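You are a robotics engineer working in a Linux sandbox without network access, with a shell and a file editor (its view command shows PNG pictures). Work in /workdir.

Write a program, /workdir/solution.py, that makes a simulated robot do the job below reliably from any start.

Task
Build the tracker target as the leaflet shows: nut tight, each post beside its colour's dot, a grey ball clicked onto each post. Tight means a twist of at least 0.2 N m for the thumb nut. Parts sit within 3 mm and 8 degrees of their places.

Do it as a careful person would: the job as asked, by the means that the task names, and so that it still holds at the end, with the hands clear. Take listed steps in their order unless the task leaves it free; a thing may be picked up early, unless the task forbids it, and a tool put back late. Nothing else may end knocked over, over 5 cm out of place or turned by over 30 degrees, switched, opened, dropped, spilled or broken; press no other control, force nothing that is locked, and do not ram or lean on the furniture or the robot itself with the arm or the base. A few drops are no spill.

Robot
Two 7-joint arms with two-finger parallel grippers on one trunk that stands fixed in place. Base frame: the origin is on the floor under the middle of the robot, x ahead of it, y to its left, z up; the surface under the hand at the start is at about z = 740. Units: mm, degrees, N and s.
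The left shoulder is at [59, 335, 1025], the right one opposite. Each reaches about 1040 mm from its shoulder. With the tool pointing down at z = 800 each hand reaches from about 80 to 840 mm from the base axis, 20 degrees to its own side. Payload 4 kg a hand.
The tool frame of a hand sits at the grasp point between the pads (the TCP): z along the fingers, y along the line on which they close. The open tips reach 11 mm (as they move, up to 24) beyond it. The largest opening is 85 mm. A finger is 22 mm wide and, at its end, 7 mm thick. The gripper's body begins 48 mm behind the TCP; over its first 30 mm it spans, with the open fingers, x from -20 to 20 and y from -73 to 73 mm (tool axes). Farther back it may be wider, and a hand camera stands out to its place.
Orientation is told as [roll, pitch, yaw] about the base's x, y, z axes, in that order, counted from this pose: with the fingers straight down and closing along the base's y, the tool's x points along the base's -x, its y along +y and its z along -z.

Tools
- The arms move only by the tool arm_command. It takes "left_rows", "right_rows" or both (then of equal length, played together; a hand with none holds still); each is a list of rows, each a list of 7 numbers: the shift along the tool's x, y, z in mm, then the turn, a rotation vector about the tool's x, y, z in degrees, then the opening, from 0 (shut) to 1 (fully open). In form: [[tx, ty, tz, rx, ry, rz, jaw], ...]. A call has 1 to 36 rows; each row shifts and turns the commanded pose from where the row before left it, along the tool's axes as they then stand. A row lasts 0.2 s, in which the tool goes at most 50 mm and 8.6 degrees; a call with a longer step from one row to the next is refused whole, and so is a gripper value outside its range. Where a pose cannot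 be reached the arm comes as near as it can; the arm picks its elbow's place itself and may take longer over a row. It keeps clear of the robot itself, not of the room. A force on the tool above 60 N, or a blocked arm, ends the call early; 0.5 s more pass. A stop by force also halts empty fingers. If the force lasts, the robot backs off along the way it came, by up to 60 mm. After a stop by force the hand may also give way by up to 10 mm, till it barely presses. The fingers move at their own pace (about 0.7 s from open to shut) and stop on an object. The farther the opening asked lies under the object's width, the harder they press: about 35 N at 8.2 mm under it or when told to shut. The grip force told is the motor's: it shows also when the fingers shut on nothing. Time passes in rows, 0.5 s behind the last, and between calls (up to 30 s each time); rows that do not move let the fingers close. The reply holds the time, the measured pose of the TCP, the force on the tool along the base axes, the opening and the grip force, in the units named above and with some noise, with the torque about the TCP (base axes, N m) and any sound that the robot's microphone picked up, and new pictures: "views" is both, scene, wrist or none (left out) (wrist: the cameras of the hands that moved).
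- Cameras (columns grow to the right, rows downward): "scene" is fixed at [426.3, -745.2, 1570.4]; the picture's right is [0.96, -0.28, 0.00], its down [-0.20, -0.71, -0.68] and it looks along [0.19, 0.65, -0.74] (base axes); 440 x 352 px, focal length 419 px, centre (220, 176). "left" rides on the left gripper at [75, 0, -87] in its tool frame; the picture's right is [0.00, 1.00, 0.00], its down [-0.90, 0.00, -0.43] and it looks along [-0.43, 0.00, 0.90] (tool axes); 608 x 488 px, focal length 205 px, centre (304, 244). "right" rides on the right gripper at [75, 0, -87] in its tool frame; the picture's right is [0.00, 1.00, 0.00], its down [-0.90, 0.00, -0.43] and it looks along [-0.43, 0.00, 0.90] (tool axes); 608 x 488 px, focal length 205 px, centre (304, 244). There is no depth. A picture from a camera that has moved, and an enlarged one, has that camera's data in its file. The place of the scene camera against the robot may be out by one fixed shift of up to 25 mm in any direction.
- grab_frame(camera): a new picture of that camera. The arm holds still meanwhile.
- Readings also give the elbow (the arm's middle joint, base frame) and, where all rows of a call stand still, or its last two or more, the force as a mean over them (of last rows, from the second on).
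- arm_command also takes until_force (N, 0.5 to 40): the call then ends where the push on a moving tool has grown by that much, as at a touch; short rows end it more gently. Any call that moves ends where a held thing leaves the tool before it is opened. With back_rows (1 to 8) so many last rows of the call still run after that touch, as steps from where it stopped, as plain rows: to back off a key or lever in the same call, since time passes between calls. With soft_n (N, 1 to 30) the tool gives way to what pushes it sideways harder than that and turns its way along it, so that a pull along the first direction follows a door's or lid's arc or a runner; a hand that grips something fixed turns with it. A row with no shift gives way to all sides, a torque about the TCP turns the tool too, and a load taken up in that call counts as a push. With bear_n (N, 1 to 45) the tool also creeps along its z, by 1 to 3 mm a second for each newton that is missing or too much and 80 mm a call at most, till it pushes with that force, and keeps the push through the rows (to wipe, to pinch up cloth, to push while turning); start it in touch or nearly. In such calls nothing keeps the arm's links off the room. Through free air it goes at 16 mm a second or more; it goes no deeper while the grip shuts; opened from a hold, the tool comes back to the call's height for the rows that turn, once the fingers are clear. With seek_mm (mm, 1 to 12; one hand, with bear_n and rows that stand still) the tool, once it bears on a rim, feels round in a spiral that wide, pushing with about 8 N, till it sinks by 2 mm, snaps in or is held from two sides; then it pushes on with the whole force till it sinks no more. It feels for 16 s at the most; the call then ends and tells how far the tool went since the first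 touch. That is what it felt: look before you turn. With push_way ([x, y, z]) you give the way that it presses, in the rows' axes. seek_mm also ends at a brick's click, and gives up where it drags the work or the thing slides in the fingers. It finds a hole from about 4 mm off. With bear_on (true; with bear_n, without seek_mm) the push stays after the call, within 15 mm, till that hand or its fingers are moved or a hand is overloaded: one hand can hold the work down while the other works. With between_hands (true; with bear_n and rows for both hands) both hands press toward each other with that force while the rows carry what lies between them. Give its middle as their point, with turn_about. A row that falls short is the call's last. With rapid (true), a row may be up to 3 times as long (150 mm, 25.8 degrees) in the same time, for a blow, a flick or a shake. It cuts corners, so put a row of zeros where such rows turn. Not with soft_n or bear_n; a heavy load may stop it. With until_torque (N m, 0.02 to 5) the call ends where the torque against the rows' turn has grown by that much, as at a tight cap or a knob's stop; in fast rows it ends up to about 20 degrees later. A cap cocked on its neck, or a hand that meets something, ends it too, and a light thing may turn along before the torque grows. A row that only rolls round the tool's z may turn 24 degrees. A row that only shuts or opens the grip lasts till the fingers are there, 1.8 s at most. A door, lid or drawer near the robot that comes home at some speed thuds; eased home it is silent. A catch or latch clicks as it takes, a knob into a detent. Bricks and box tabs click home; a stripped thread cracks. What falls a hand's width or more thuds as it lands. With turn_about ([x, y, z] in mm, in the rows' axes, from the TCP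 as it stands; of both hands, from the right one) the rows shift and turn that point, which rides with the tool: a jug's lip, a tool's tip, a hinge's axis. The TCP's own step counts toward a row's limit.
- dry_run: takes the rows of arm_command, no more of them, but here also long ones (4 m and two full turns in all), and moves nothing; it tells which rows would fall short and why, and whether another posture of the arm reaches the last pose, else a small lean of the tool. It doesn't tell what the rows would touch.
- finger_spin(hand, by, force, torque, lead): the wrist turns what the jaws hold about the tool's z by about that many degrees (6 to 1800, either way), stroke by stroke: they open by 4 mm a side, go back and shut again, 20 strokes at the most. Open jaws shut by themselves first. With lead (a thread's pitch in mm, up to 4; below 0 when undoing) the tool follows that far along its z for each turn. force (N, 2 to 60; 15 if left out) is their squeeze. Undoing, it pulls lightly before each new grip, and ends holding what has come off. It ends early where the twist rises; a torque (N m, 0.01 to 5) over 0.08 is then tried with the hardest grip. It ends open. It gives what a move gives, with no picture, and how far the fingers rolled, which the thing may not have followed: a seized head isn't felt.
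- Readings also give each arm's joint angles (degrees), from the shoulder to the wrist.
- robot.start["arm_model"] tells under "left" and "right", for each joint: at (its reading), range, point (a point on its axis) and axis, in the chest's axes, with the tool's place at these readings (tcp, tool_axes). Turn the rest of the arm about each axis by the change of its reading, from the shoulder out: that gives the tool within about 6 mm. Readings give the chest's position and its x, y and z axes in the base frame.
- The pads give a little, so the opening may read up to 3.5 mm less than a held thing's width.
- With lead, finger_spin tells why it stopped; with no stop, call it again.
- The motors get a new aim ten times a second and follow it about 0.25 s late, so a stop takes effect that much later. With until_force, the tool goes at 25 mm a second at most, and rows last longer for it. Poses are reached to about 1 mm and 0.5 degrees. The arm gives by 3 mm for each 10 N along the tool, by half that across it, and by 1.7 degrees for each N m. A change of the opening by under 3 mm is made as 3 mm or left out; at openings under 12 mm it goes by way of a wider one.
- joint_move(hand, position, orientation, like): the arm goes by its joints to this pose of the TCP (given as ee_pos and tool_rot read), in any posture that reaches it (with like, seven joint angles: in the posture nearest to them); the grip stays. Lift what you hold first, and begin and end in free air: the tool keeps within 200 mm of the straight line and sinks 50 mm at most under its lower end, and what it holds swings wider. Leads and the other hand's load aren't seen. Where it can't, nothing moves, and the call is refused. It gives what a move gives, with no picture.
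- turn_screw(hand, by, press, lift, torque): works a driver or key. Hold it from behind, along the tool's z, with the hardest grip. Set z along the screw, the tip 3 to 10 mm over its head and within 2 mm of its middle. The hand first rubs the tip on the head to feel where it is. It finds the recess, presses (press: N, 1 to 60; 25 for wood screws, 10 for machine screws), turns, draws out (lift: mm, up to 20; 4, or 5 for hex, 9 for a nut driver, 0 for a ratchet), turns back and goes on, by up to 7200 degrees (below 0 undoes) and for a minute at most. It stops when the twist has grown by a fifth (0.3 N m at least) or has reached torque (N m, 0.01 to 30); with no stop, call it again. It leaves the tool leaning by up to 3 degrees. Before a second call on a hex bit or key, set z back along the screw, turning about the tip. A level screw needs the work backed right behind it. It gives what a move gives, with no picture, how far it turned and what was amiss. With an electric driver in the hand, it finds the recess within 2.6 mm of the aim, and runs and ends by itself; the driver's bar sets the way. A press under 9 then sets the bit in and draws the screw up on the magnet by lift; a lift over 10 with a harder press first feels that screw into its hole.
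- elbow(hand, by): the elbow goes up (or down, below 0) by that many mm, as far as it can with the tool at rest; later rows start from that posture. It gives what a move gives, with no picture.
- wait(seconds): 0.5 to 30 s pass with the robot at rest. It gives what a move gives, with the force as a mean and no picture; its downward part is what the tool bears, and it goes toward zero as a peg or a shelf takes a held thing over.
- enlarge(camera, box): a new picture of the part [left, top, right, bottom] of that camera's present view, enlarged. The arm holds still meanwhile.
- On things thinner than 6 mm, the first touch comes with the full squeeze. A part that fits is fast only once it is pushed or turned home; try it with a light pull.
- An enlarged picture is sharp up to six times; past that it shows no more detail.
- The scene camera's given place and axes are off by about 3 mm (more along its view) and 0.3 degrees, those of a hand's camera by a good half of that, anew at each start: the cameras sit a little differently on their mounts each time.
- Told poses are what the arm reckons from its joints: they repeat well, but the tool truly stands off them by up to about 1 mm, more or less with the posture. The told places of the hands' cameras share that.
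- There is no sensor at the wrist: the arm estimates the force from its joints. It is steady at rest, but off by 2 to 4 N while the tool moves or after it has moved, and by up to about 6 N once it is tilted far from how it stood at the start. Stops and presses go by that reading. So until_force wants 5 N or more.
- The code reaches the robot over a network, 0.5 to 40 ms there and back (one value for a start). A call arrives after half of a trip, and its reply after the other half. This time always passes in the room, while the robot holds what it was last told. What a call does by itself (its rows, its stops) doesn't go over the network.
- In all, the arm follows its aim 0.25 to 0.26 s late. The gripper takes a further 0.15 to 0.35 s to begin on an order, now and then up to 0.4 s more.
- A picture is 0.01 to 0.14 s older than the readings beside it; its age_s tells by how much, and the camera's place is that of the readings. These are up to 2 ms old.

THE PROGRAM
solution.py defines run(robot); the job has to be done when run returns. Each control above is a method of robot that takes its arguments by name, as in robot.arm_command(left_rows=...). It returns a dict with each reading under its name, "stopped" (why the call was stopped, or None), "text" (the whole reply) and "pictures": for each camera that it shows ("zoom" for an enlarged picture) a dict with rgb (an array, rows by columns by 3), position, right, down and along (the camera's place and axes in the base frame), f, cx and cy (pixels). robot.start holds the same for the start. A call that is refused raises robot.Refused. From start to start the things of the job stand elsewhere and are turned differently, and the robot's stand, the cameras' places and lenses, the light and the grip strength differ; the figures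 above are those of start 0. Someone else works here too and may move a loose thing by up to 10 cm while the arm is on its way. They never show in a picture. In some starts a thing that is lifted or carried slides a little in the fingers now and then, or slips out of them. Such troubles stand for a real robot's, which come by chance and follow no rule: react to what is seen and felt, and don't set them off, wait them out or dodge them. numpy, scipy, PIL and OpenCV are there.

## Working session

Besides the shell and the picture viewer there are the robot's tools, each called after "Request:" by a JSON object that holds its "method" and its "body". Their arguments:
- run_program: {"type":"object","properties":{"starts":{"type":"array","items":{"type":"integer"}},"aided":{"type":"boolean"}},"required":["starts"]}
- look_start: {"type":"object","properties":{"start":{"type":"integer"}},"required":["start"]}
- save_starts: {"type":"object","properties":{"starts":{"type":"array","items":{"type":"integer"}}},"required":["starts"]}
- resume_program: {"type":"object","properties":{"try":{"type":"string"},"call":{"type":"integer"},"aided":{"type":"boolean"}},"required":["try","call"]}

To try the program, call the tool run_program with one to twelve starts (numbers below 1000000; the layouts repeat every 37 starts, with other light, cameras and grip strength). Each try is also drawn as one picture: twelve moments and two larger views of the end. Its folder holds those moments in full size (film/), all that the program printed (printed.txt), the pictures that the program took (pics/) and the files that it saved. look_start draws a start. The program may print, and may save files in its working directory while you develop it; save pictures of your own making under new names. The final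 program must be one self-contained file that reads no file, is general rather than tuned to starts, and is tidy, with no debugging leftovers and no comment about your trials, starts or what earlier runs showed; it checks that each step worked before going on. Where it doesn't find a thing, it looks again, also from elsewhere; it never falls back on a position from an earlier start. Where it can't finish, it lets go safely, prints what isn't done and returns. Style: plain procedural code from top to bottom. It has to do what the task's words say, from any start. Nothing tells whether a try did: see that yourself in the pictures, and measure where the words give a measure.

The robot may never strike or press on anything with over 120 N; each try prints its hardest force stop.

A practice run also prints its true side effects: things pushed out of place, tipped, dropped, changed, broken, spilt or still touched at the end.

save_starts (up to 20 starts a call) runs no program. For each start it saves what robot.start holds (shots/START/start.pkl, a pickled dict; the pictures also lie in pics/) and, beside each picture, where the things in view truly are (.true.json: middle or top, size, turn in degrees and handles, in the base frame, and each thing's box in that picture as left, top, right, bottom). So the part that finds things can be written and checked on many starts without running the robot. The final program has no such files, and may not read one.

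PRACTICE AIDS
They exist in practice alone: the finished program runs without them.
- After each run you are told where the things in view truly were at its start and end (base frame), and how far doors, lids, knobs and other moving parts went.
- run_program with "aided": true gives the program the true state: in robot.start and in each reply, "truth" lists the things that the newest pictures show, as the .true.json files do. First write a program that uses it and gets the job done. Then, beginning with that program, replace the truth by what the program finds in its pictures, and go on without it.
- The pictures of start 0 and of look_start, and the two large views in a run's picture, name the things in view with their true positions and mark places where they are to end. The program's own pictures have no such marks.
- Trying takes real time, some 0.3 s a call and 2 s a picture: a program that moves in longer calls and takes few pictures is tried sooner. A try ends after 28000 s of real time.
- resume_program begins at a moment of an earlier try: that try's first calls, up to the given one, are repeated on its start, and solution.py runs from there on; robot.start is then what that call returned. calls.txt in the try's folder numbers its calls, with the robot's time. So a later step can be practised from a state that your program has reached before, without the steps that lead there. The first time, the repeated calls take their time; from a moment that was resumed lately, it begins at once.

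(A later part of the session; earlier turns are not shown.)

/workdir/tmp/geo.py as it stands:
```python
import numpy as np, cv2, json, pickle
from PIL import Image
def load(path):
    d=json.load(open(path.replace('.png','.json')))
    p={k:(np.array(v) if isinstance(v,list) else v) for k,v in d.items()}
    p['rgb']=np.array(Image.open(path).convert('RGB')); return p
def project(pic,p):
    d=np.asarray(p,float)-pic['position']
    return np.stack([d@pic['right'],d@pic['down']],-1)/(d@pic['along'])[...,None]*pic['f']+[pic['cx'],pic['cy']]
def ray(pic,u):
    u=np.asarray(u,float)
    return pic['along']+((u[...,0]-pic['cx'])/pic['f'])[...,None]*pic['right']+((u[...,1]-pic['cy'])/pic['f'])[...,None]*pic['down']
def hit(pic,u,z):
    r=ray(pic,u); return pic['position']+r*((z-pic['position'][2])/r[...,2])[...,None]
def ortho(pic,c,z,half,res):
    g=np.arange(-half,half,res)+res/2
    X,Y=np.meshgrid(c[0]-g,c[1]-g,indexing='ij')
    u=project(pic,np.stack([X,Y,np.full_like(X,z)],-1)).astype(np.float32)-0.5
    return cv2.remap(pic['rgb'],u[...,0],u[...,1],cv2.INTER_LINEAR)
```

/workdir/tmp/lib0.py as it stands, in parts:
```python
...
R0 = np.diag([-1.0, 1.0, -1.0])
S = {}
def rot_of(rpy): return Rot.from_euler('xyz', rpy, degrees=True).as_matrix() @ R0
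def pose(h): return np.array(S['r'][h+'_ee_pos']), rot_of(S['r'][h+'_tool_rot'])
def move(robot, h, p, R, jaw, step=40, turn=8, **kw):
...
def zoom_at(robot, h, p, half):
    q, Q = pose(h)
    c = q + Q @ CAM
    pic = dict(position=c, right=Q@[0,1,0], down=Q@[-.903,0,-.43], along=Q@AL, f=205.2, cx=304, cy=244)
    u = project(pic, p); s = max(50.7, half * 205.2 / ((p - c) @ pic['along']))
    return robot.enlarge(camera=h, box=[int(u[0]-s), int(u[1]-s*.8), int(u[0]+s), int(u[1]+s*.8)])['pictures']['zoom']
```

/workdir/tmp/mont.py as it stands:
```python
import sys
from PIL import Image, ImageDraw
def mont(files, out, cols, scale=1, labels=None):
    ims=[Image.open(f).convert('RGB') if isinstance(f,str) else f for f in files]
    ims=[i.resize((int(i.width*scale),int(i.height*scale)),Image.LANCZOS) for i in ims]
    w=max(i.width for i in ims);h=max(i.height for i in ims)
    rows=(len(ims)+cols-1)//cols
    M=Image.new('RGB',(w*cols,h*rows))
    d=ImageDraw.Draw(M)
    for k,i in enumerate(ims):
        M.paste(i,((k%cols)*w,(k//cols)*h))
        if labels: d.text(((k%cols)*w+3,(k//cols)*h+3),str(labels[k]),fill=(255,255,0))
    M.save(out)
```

View /workdir/tmp/a.png

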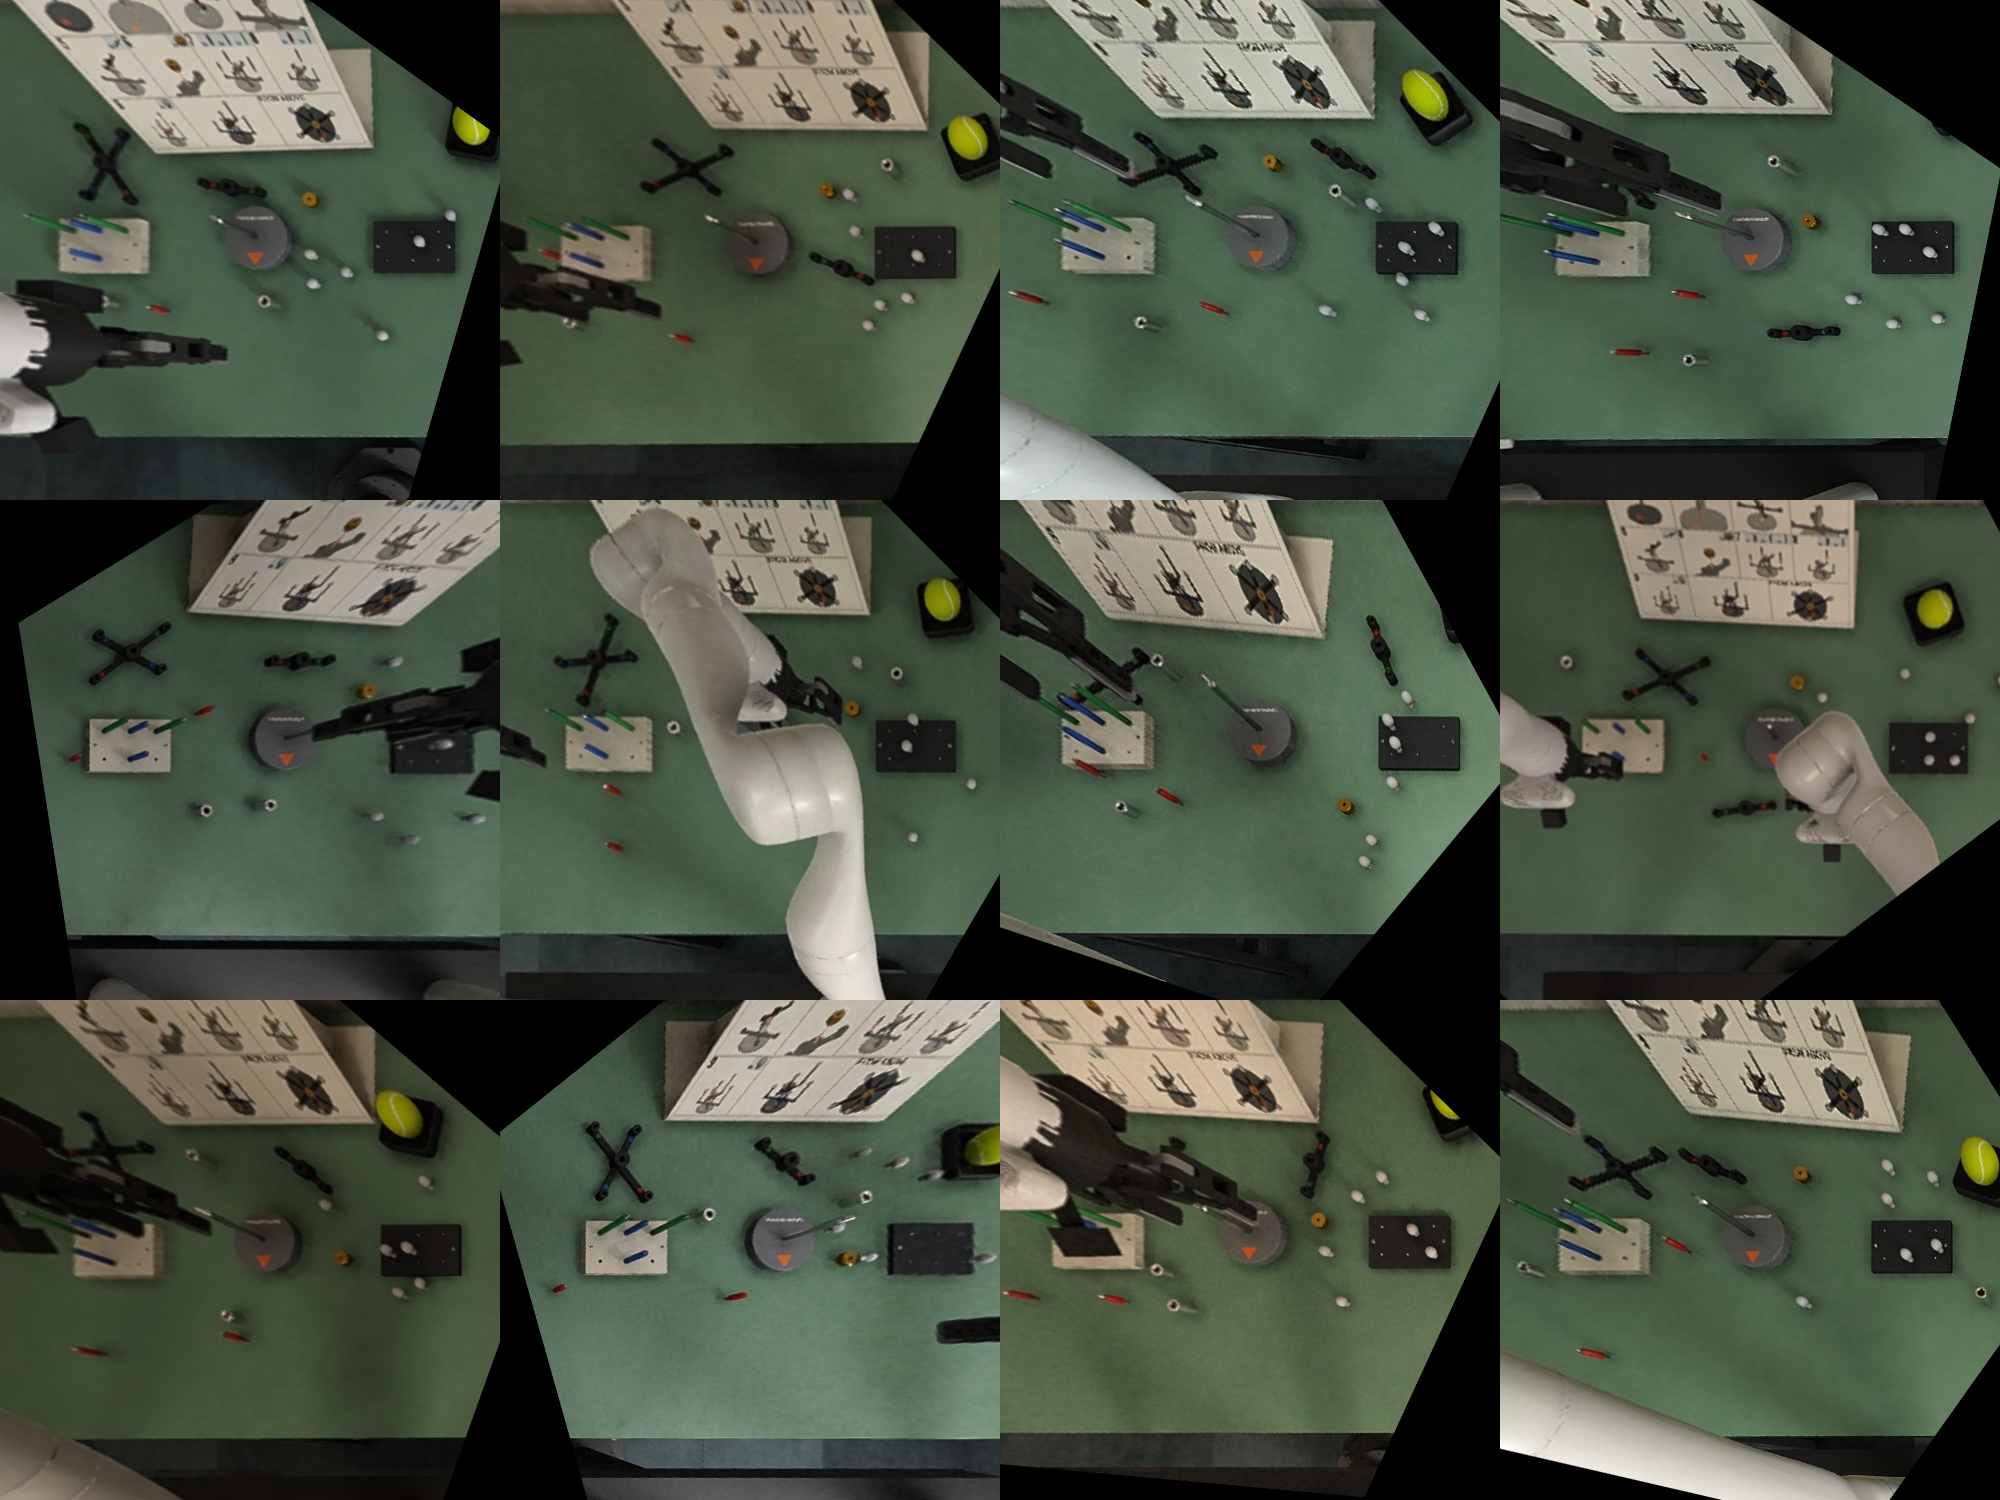

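```bash
cd /workdir; cat tmp/lib0.py > solution.py; cat >> solution.py <<'E'
import time
def show(r,h='right'): print(r['time'], r[h+'_ee_pos'], r[h+'_tool_rot'], r[h+'_force'], r[h+'_width'], r[h+'_joint angles'], r['stopped'])
def run(robot):
    S['r'] = robot.start
    r = S['r'] = robot.joint_move(hand='right', position=[480,-130,950], orientation=[0,0,180]); show(r)
    r = S['r'] = robot.joint_move(hand='left', position=[480,130,1010], orientation=[-80,0,0]); show(r,'left')
    for jaw in (1,.4):
        S['r'] = robot.arm_command(right_rows=[[0,0,0,0,0,0,jaw]]*4)
        robot.enlarge(camera='left', box=[104,40,504,360])
    move(robot,'right',np.array([480,-130,950.]),rot_of([0,0,90]),.4)
    robot.enlarge(camera='left', box=[104,40,504,360])
    S['r'] = robot.arm_command(right_rows=[[0,0,0,0,0,0,1]]*4)
    robot.enlarge(camera='left', box=[104,40,504,360])
    S['r'] = robot.arm_command(right_rows=[[0,0,0,0,0,0,0]]*4, views='wrist')
    robot.enlarge(camera='left', box=[104,40,504,360])
    move(robot,'right',np.array([480,-130,950.]),rot_of([0,-35,0])@np.diag([-1,-1,1]),.4)
    show(S['r'])
    for row in ([0,0,0,0,0,0],[0,0,0,0,0,0],[0,0,0,0,0,0],[.3,0,0,0,0,0],[.3,0,0,0,0,0],[.3,0,0,0,0,0],[0,.3,0,0,0,0],[0,.3,0,0,0,0],[0,.3,0,0,0,0],[0,-1,0,0,0,0],[0,-1,0,0,0,0],[0,20,0,0,0,0],[0,-20,0,0,0,0],[0,20,0,0,0,0],[0,-20,0,0,0,0],[0,0,0,0,0,0],[0,0,0,0,0,0]):
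        r = robot.arm_command(right_rows=[row+[.4]]); print(row, end=' '); show(r)
    r = robot.wait(seconds=2); show(r); print(r['text']); print(r.keys())
    r = robot.dry_run(right_rows=[[0,0,600,0,0,0,1]]); print(r)
    r = robot.dry_run(right_rows=[[0,0,60,0,0,0,1]]); print(r)
E
```

```text
(no output)
```

Request:
{"method": "run_program", "body": {"starts": [0]}}

```text
start 0: the program ran to its end; ended at 51 s after 33 calls; force stops 0; side effects: none; picture: runs/007_start0/film.png
truly, at the start (base frame, mm): short spacer middle [600.0, 195.0, 750.0], turned -64.0 degrees; four-armed star middle [869.0, 206.0, 748.0], turned 10.0 degrees; long spacer middle [599.0, -123.0, 755.0], turned 125.0 degrees; two-armed bar middle [824.0, -42.0, 748.0], turned 178.0 degrees; long post middle [737.0, 255.0, 784.0], turned -90.0 degrees; medium post middle [683.0, 205.0, 774.0], turned -90.0 degrees; short post middle [585.0, 86.0, 760.0], turned -7.0 degrees; medium post middle [737.0, 205.0, 774.0], turned -90.0 degrees; long post middle [737.0, 155.0, 784.0], turned -90.0 degrees; short post middle [520.0, 332.0, 760.0], turned 151.0 degrees; thumb nut middle [799.0, -197.0, 747.0], turned 132.0 degrees; marker ball middle [637.0, -203.0, 752.0], turned 83.0 degrees; marker ball middle [537.0, -338.0, 752.0], turned -130.0 degrees; marker ball middle [715.0, -412.0, 760.0], turned -172.0 degrees; marker ball middle [693.0, -199.0, 752.0], turned -55.0 degrees; marker ball middle [659.0, -268.0, 752.0], turned -74.0 degrees
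truly, at the end (base frame, mm): short spacer middle [600.0, 195.0, 750.0], turned -64.0 degrees; four-armed star middle [869.0, 206.0, 748.0], turned 10.0 degrees; long spacer middle [599.0, -123.0, 755.0], turned 125.0 degrees; two-armed bar middle [824.0, -42.0, 748.0], turned 178.0 degrees; long post middle [737.0, 255.0, 784.0], turned -90.0 degrees; medium post middle [683.0, 205.0, 774.0], turned -90.0 degrees; short post middle [585.0, 86.0, 760.0], turned -7.0 degrees; medium post middle [737.0, 205.0, 774.0], turned -90.0 degrees; long post middle [737.0, 155.0, 784.0], turned -90.0 degrees; short post middle [520.0, 332.0, 760.0], turned 151.0 degrees; thumb nut middle [799.0, -197.0, 747.0], turned 132.0 degrees; marker ball middle [637.0, -203.0, 752.0], turned 83.0 degrees; marker ball middle [537.0, -338.0, 752.0], turned -130.0 degrees; marker ball middle [715.0, -412.0, 760.0], turned -172.0 degrees; marker ball middle [693.0, -199.0, 752.0], turned -55.0 degrees; marker ball middle [659.0, -268.0, 752.0], turned -74.0 degrees
1.9, 1.0] 34.1 [83.4, 19.0, 56.0, 124.3, 10.1, 14.9, -42.1] None
[0, -1, 0, 0, 0, 0] 44.4 [481.5, -129.0, 950.1] [0.1, 34.9, -179.8] [2.5, 2.0, 1.1] 34.1 [83.4, 19.1, 55.9, 124.2, 10.0, 15.0, -42.1] None
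[0, 20, 0, 0, 0, 0] 45.1 [480.8, -149.4, 950.9] [0.0, 34.9, -179.8] [2.4, 1.8, 1.5] 34.1 [81.9, 17.1, 56.5, 126.3, 11.3, 13.5, -40.5] None
[0, -20, 0, 0, 0, 0] 45.9 [481.1, -129.0, 950.5] [0.2, 34.9, -179.8] [1.3, 1.0, 1.1] 34.1 [83.6, 19.1, 56.1, 124.2, 10.2, 15.2, -42.3] None
[0, 20, 0, 0, 0, 0] 46.6 [480.7, -148.1, 950.6] [0.0, 34.9, -179.8] [3.1, 1.6, 1.4] 34.1 [81.8, 17.2, 56.4, 126.2, 11.2, 13.5, -40.6] None
[0, -20, 0, 0, 0, 0] 47.4 [480.5, -128.8, 950.4] [0.2, 34.9, -179.8] [1.8, 1.7, 1.2] 34.1 [83.8, 19.1, 56.1, 124.2, 10.2, 15.2, -42.4] None
[0, 0, 0, 0, 0, 0] 48.1 [480.4, -129.0, 950.4] [0.1, 34.9, -179.8] [1.7, 1.4, 1.2] 34.1 [83.6, 19.0, 56.1, 124.3, 10.2, 15.1, -42.3] None
[0, 0, 0, 0, 0, 0] 48.8 [480.4, -129.0, 950.5] [0.1, 34.9, -179.8] [1.9, 1.3, 1.2] 34.1 [83.6, 19.0, 56.1, 124.3, 10.2, 15.1, -42.3] None
51.4 [480.4, -129.0, 950.4] [0.1, 34.9, -179.8] [1.8, 1.3, 1.1] 34.1 [83.6, 19.0, 56.1, 124.3, 10.2, 15.1, -42.3] None
time: 51.4
left_ee_pos: [479.8, 130.0, 1009.8]
left_tool_rot: [-79.9, -0.4, -0.2]
left_force: [0.7, 0.3, -1.7]
left_mean force: [0.7, 0.3, -1.65]
left_wrist_torque: [-0.11, -0.29, -0.09]
left_width: 85.3
left_grasp_force: 0.0
left_joint angles: [-22.3, 42.7, -12.0, 108.8, -69.1, 81.0, -120.2]
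left_elbow: [321.0, 443.1, 1335.0]
right_ee_pos: [480.4, -129.0, 950.4]
right_tool_rot: [0.1, 34.9, -179.8]
right_force: [1.8, 1.3, 1.1]
right_mean force: [1.78, 1.36, 1.1]
right_wrist_torque: [-0.29, 0.17, -0.18]
right_width: 34.1
right_grasp_force: 0.0
right_joint angles: [83.6, 19.0, 56.1, 124.3, 10.2, 15.1, -42.3]
right_elbow: [83.9, -190.1, 1421.0]
chest position: [0.1, 0.1, 1024.6]
chest axes: [[1.0, 0.0, 0.0], [0.0, 1.0, 0.0], [0.0, 0.0, 1.0]]
dict_keys(['stopped', 'text', 'time', 'left_ee_pos', 'left_tool_rot', 'left_force', 'left_mean force', 'left_wrist_torque', 'left_width', 'left_grasp_force', 'left_joint angles', 'left_elbow', 'right_ee_pos', 'right_tool_rot', 'right_force', 'right_mean force', 'right_wrist_torque', 'right_width', 'right_grasp_force', 'right_joint angles', 'right_elbow', 'chest position', 'chest axes', 'pictures'])
{'stopped': None, 'text': 'every row is in reach', 'every row is in reach': '', 'pictures': {}}
{'stopped': None, 'text': 'every row is in reach', 'every row is in reach': '', 'pictures': {}}
```

```bash
cd /workdir; d=$(ls -d runs/* | tail -1); cat $d/printed.txt | cut -c1-1500; python3 -c "
import sys,glob; sys.path.insert(0,'tmp')
from mont import *
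f=sorted(glob.glob('$d/pics/*.png'))[3:]
mont(f[:6],'tmp/a.png',3)"
```

```text
8.2 [480.0, -129.8, 949.8] [0.1, 0.0, 179.8] [0.2, 0.9, -0.1] 85.3 [48.7, 28.6, 35.3, 91.8, -17.6, 65.3, -9.4] None
22.6 [479.7, 130.1, 1009.7] [-79.9, -0.3, -0.2] [0.8, 0.2, -1.3] 85.3 [-22.3, 42.7, -12.0, 108.8, -69.1, 81.0, -120.2] None
move right [ 480. -130.  950.] err [ 0.3 -0.2 -0.1] [ 0.3 -0.2  0.1] None 28.9 [-0.2, 0.8, 0.7] 34.1
move right [ 480. -130.  950.] err [ 0.2 -0.1  0.1] [-0.08  0.1   0.04] None 36.3 [2.2, 1.2, 1.2] 34.1
36.3 [480.2, -130.1, 950.1] [0.1, 34.9, -179.9] [2.2, 1.2, 1.2] 34.1 [83.8, 19.0, 56.3, 124.5, 10.2, 14.9, -42.3] None
[0, 0, 0, 0, 0, 0] 37.0 [480.0, -129.8, 950.1] [0.1, 34.9, -179.8] [2.1, 1.7, 1.2] 34.1 [83.8, 19.0, 56.2, 124.5, 10.2, 14.9, -42.2] None
[0, 0, 0, 0, 0, 0] 37.7 [480.0, -129.8, 950.1] [0.1, 34.9, -179.8] [2.0, 1.6, 1.1] 34.1 [83.8, 19.0, 56.2, 124.5, 10.2, 14.9, -42.2] None
[0, 0, 0, 0, 0, 0] 38.5 [480.0, -129.8, 950.1] [0.1, 34.9, -179.8] [2.0, 1.7, 1.1] 34.1 [83.7, 19.0, 56.2, 124.5, 10.2, 14.9, -42.2] None
[0.3, 0, 0, 0, 0, 0] 39.2 [480.0, -129.8, 950.1] [0.1, 34.9, -179.8] [2.0, 1.8, 1.0] 34.1 [83.8, 19.0, 56.2, 124.5, 10.2, 14.9, -42.3] None
[0.3, 0, 0, 0, 0, 0] 40.0 [480.0, -129.8, 950.1] [0.1, 34.9, -179.8] [2.0, 1.6, 0.9] 34.1 [83.7, 19.0, 56.2, 124.5, 10.2, 14.9, -42.2] None
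[0.3, 0, 0, 0, 0, 0] 40.7 [481.1, -130.1, 950.0] [0.1, 34.9, -179.8] [1.9, 1.5, 1.1] 34.1 [83.4, 19.0, 56.0, 124.3, 10.1, 14.9, -42.1] None
[0, 0.3, 0, 0, 0, 0] 41.4 [481.1, -130.1, 949.9] [0.1, 34.9, -179.8] [1.7, 1.6, 1.1] 34.1 [83.4, 19.0, 56.0, 124.4, 10.1, 14.9, -42.1] None
[0, 0.3, 0, 0, 0, 0] 42.2 [480.8, -130.9, 950.0] [0.1, 34.9, -179.8] [2.5, 1.6, 0.9] 34.1 [83.4, 18.9, 56.1, 124.5, 10.2, 14.8, -42.0] None
[0, 0.3, 0, 0, 0, 0] 42.9 [480.8, -130.9, 950.1] [0.1, 34.9, -179.8] [2.4, 1.7, 0.9] 34.1 [83.4, 18.9, 56.1, 124.5, 10.2, 14.8, -42.0] None
[0, -1, 0, 0, 0, 0] 43.7 [480.9, -129.8, 950.3] [0.1, 34.9, -179.8] [2.8, 1.9, 1.0] 34.1 [83.4, 19.0, 56.0, 124.3, 10.1, 14.9, -42.1] None
[0, -1, 0, 0, 0, 0] 44.4 [481.5, -129.0, 950.1] [0.1, 34.9, -179.8] [2.5, 2.0, 1.1] 34.1 [83.4, 19.1, 55.9, 124.2, 10.0, 15.0, -42.1] None
[0, 20, 0, 0, 0, 0] 45.1 [480.8, -149.4, 950.9] [0.0, 34.9, -179.8] [2.4, 1.8, 1.5] 34.1 [81.9, 17.1, 56.5, 126.3, 11.3, 13.5, -40.5] None
[0, -20, 0, 0, 0, 0] 45.9 [481.1, -129.0, 950.5] [0.2, 34.9, -179.8] [1.3, 1.0, 1.1] 34.1 [83.6, 19.1, 56.1, 124.2, 10.2, 15.2, -42.3] None
[0, 20, 0, 0, 0, 0] 46.6 [480.7, -148.1, 950.6] [0.0, 34.9, -179.8] [3.1, 1.6, 1.4] 34.1 [81.8, 17.2, 56.4, 126.2, 11.2, 13.5, -40.6] None
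[0, -20, 0, 0, 0, 0] 47.4 [480.5, -128.8, 950.4] [0.2, 34.9, -179.8] [1.8, 1.7, 1.2] 34.1 [83.8, 19.1, 56.1, 124.2, 10.2, 15.2, -42.4] None
[0, 0, 0, 0, 0, 0] 48.1 [480.4, -129.0, 950.4] [0.1, 34.9, -179.8] [1.7, 1.4, 1.2] 34.1 [83.6, 19.0, 56.1, 124.3, 10.2, 15.1, -42.3] None
[0, 0, 0, 0, 0, 0] 48.8 [480.4, -129.0, 950.5] [0.1, 34.9, -179.8] [1.9, 1.3, 1.2] 34.1 [83.6, 19.0, 56.1, 124.3, 10.2, 15.1, -42.3] None
51.4 [480.4, -129.0, 950.4] [0.1, 34.9, -179.8] [1.8, 1.3, 1.1] 34.1 [83.6, 19.0, 56.1, 124.3, 10.2, 15.1, -42.3] None
time: 51.4
left_ee_pos: [479.8, 130.0, 1009.8]
left_tool_rot: [-79.9, -0.4, -0.2]
left_force: [0.7, 0.3, -1.7]
left_mean force: [0.7, 0.3, -1.65]
left_wrist_torque: [-0.11, -0.29, -0.09]
left_width: 85.3
left_grasp_force: 0.0
left_joint angles: [-22.3, 42.7, -12.0, 108.8, -69.1, 81.0, -120.2]
left_elbow: [321.0, 443.1, 1335.0]
right_ee_pos: [480.4, -129.0, 950.4]
right_tool_rot: [0.1, 34.9, -179.8]
right_force: [1.8, 1.3, 1.1]
right_mean force: [1.78, 1.36, 1.1]
right_wrist_torque: [-0.29, 0.17, -0.18]
right_width: 34.1
right_grasp_force: 0.0
right_joint angles: [83.6, 19.0, 56.1, 124.3, 10.2, 15.1, -42.3]
right_elbow: [83.9, -190.1, 1421.0]
chest position: [0.1, 0.1, 1024.6]
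chest axes: [[1.0, 0.0, 0.0], [0.0, 1.0, 0.0], [0.0, 0.0, 1.0]]
dict_keys(['stopped', 'text', 'time', 'left_ee_pos', 'left_tool_rot', 'left_force', 'left_mean force', 'left_wrist_torque', 'left_width', 'left_grasp_force', 'left_joint angles', 'left_elbow', 'right_ee_pos', 'right_tool_rot', 'right_force', 'right_mean force', 'right_wrist_torque', 'right_width', 'right_grasp_force', 'right_joint angles', 'right_elbow', 'chest position', 'chest axes', 'pictures'])
{'stopped': None, 'text': 'every row is in reach', 'every row is in reach': '', 'pictures': {}}
{'stopped': None, 'text': 'every row is in reach', 'every row is in reach': '', 'pictures': {}}
```

View /workdir/tmp/a.png

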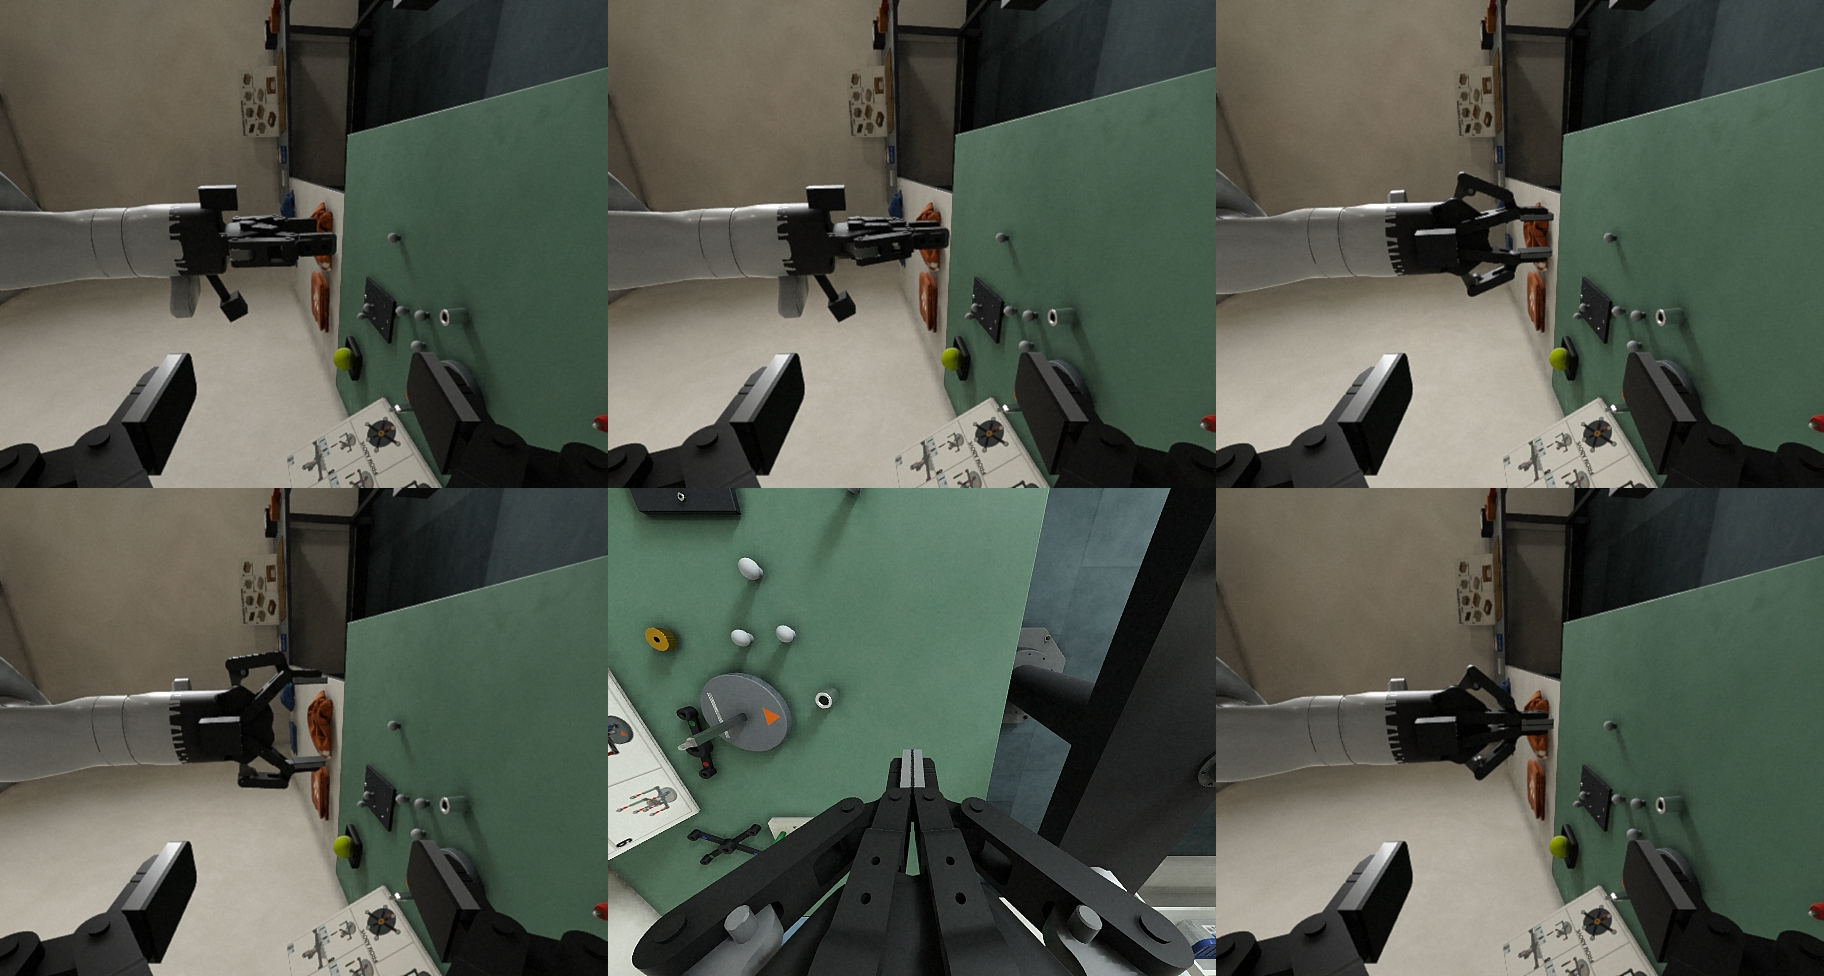

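```bash
cd /workdir; ls runs/007_start0/pics/*.png; cat > tmp/t.py <<'E'
import sys,glob; sys.path.insert(0,'tmp')
from geo import *; from mont import *; from lib0 import rot_of
f=sorted(glob.glob('runs/007_start0/pics/*zoom.png'))
ims=[]
for fn,yaw,ax in ((f[1],180,0),(f[2],90,1),(f[3],90,1),(f[4],90,1)):
    p=load(fn);R=rot_of([0,0,yaw]);o=np.array([480,-130,950.])
    a=np.arange(-110,110,.3);z=np.arange(-240,40,.3)
    Z,A=np.meshgrid(z,a,indexing='ij')
    P=o+A[...,None]*R[:,ax]+Z[...,None]*R[:,2]
    u=project(p,P).astype(np.float32)-.5
    im=cv2.remap(p['rgb'],u[...,0],u[...,1],cv2.INTER_CUBIC)
    im=(255*(im/255.)**.6).astype(np.uint8)
    for v in range(-100,101,20):
        x=int((v+110)/.3); cv2.line(im,(x,0),(x,2000),(255,255,0),1); cv2.putText(im,str(v),(x,12),0,.4,(255,0,0))
    for v in range(-240,41,20):
        x=int((v+240)/.3); cv2.line(im,(0,x),(2000,x),(255,255,0),1); cv2.putText(im,str(v),(0,x),0,.4,(255,0,0))
    ims.append(Image.fromarray(im))
mont([ims[0],ims[1],ims[3]],'tmp/a.png',3,.9)
E
python3 tmp/t.py
```

```text
runs/007_start0/pics/000_left.png
runs/007_start0/pics/000_right.png
runs/007_start0/pics/000_scene.png
runs/007_start0/pics/006_zoom.png
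runs/007_start0/pics/008_zoom.png
runs/007_start0/pics/011_zoom.png
runs/007_start0/pics/013_zoom.png
runs/007_start0/pics/014_right.png
runs/007_start0/pics/015_zoom.png
```

View /workdir/tmp/a.png

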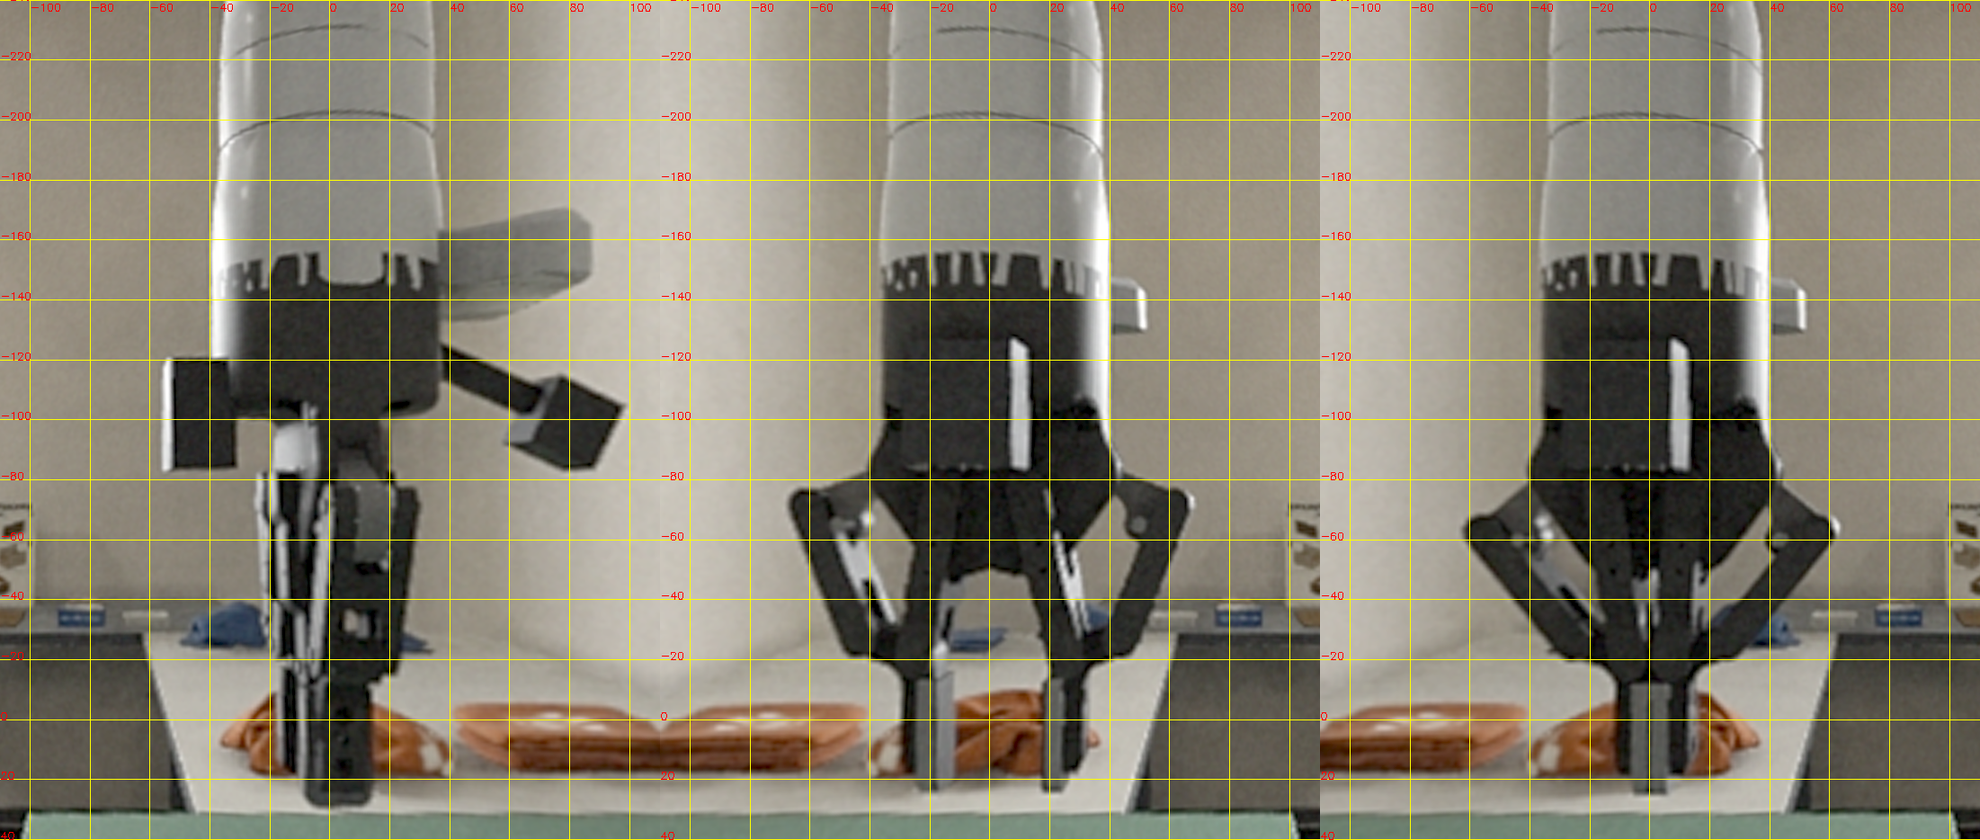

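```bash
cd /workdir; cat > tmp/grid.py <<'E'
from geo import *
def gridded(p,c,z,half,res,step=10,gamma=.6,yaw=0):
    g=np.arange(-half,half,res)+res/2
    A,B=np.meshgrid(g,g,indexing='xy'); B=-B
    cs,sn=np.cos(np.radians(yaw)),np.sin(np.radians(yaw))
    P=np.stack([c[0]+cs*A-sn*B,c[1]+sn*A+cs*B,np.full_like(A,z)],-1)
    u=project(p,P).astype(np.float32)-.5
    im=cv2.remap(p['rgb'],u[...,0],u[...,1],cv2.INTER_CUBIC)
    im=(255*(im/255.)**gamma).astype(np.uint8); o=im.copy()
    for v in np.arange(-(half//step)*step,half+1,step):
        x=int((v+half)/res); cv2.line(o,(x,0),(x,3000),(255,255,0),1); cv2.line(o,(0,x),(3000,x),(255,255,0),1)
    im=(im*.7+o*.3).astype(np.uint8)
    for v in np.arange(-(half//step)*step,half+1,step):
        x=int((v+half)/res); cv2.putText(im,str(v),(x,12),0,.4,(255,255,255)); cv2.putText(im,str(-v),(0,x),0,.4,(255,255,255))
    return Image.fromarray(im)
E
cat > tmp/t.py <<'E'
import sys,glob; sys.path.insert(0,'tmp')
from grid import *; from mont import *
f=sorted(glob.glob('runs/006_start0/pics/*zoom.png'))
ims=[gridded(load(f[7]),[869,206],756,100,.22,yaw=10),gridded(load(f[2]),[824,-42],756,100,.22,yaw=178)]
mont(ims,'tmp/a.png',2)
E
python3 tmp/t.py
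```

```text
(no output)
```

View /workdir/tmp/a.png

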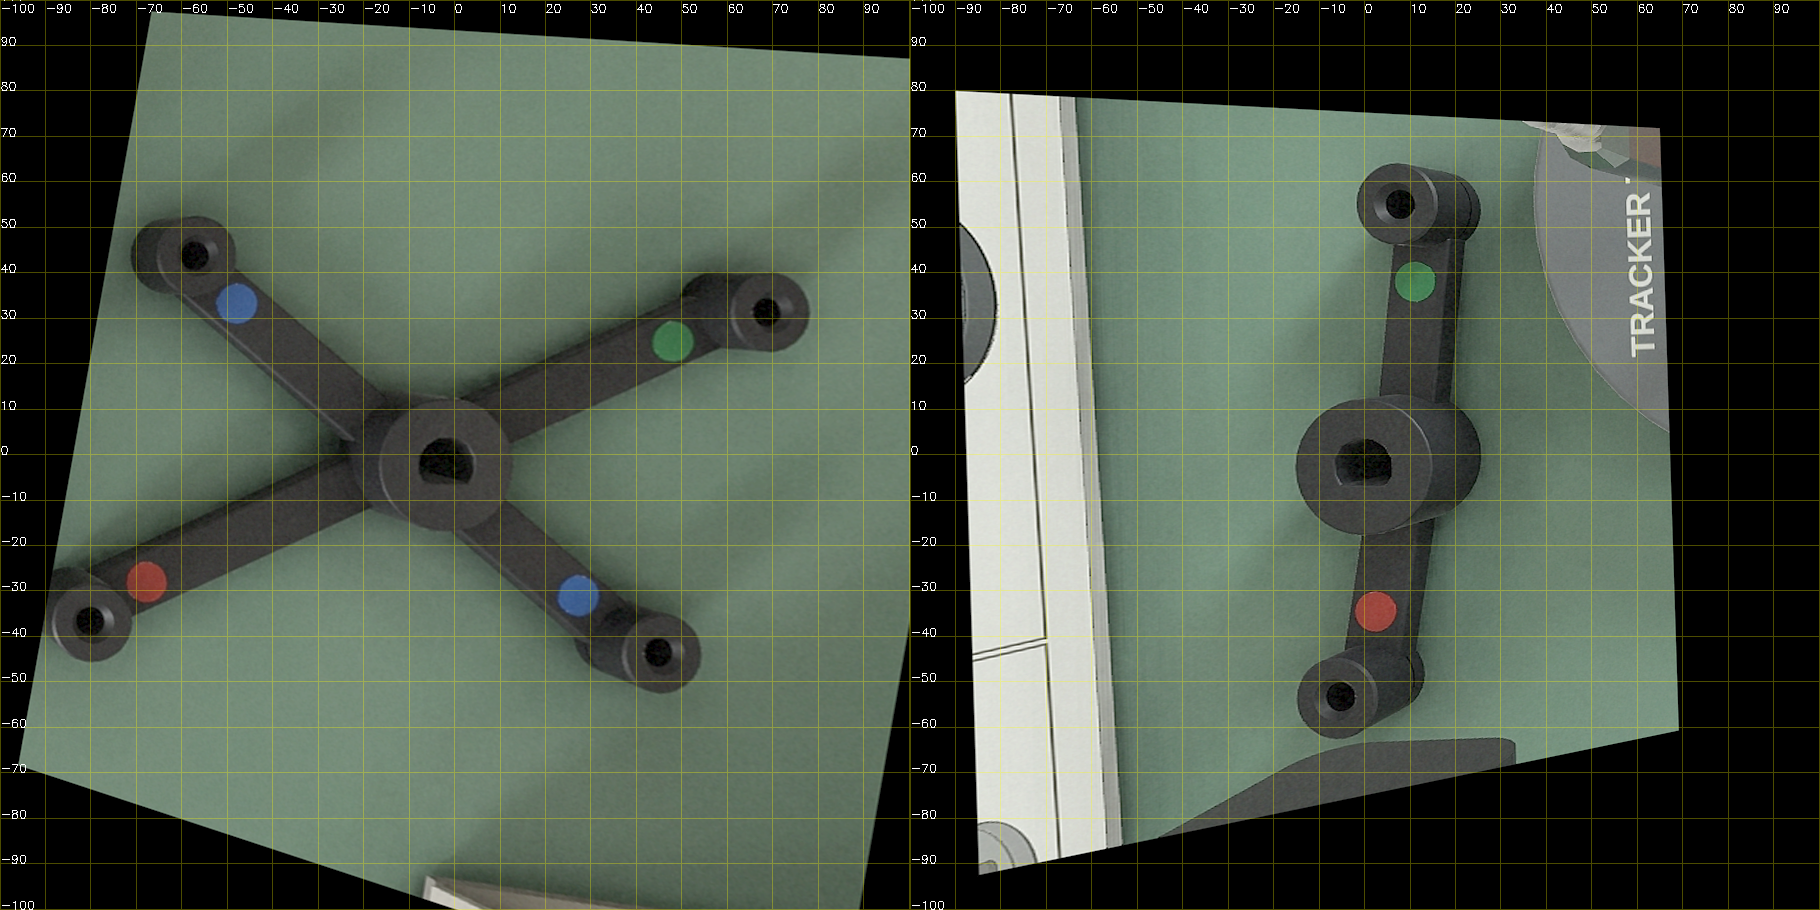

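```bash
cd /workdir; cat tmp/lib0.py > solution.py; cat >> solution.py <<'E'
import pickle
def tool(az, tilt):
    return Rot.from_euler('z', az, degrees=True).as_matrix() @ Rot.from_euler('y', -tilt, degrees=True).as_matrix() @ R0
def run(robot):
    S['r'] = robot.start
    D = []
    def keep(tag, h, pic): D.append(dict(tag=tag, hand=h, pic=pic, pose=pose(h), width=S['r'][h+'_width']))
    def view(tag, h, p, half, R, off):
        p = np.array(p, float)
        move(robot, h, p - R @ off, R, 1)
        S['r'] = robot.wait(seconds=.5)
        keep(tag, h, zoom_at(robot, h, p, half))
    T = robot.start['truth']
    m = np.mean([t['centre'] for t in T if t['name'] == 'medium post'], 0)
    B = m + [20, -300, 0]; B[2] = 756
    for h, s in (('left', 1), ('right', -1)):
        move(robot, h, np.array([380, s*330, 950.]), tool(0,0), 1)
        keep('fingers', h, robot.enlarge(camera=h, box=[194,220,414,396])['pictures']['zoom'])
    for h, s in (('left', 1), ('right', -1)):
        A = B + [-40,0,0]
        move(robot, h, A + [0,0,170], tool(0,0), 1)
        for az, tilt in ((0,0),(-s*50,0),(-s*110,0),(-s*170,0),(-s*170,-30),(-s*110,-30),(-s*20,20)):
            view('arrow', h, A, 30, tool(az, tilt), [0,0,150])
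        if h == 'left':
            view('stem', h, B+[0,0,50], 70, tool(-30,40), [-30,0,100])
            view('stemtop', h, B+[0,0,90], 10, tool(-30,45), [0,0,45])
            view('stemtop', h, B+[0,0,90], 10, tool(-90,45), [0,0,45])
            view('stemtop', h, B+[0,0,90], 10, tool(-90,0), [40,0,45])
            move(robot, h, np.array([450, s*330, 950.]), tool(0,0), 1)
            for t in T:
                if t['name'] in ('short post','short spacer'):
                    view(t['name'], h, t['centre'], 30, tool(-20,35), [20,0,90])
            view('rack', h, m, 90, tool(0,35), [20,0,120])
        else:
            for t in T:
                if t['name'] in ('marker ball','long spacer','thumb nut'):
                    view(t['name'], h, t['centre'], 20, tool(20,35), [20,0,90])
                if t['name'] in ('two-armed bar',):
                    view(t['name'], h, t['centre'], 70, tool(20,35), [20,0,90])
        move(robot, h, np.array([380, s*330, 950.]), tool(0,0), 1)
    pickle.dump(dict(D=D, T=T), open('data.pkl', 'wb'))
E
```

```text
(no output)
```

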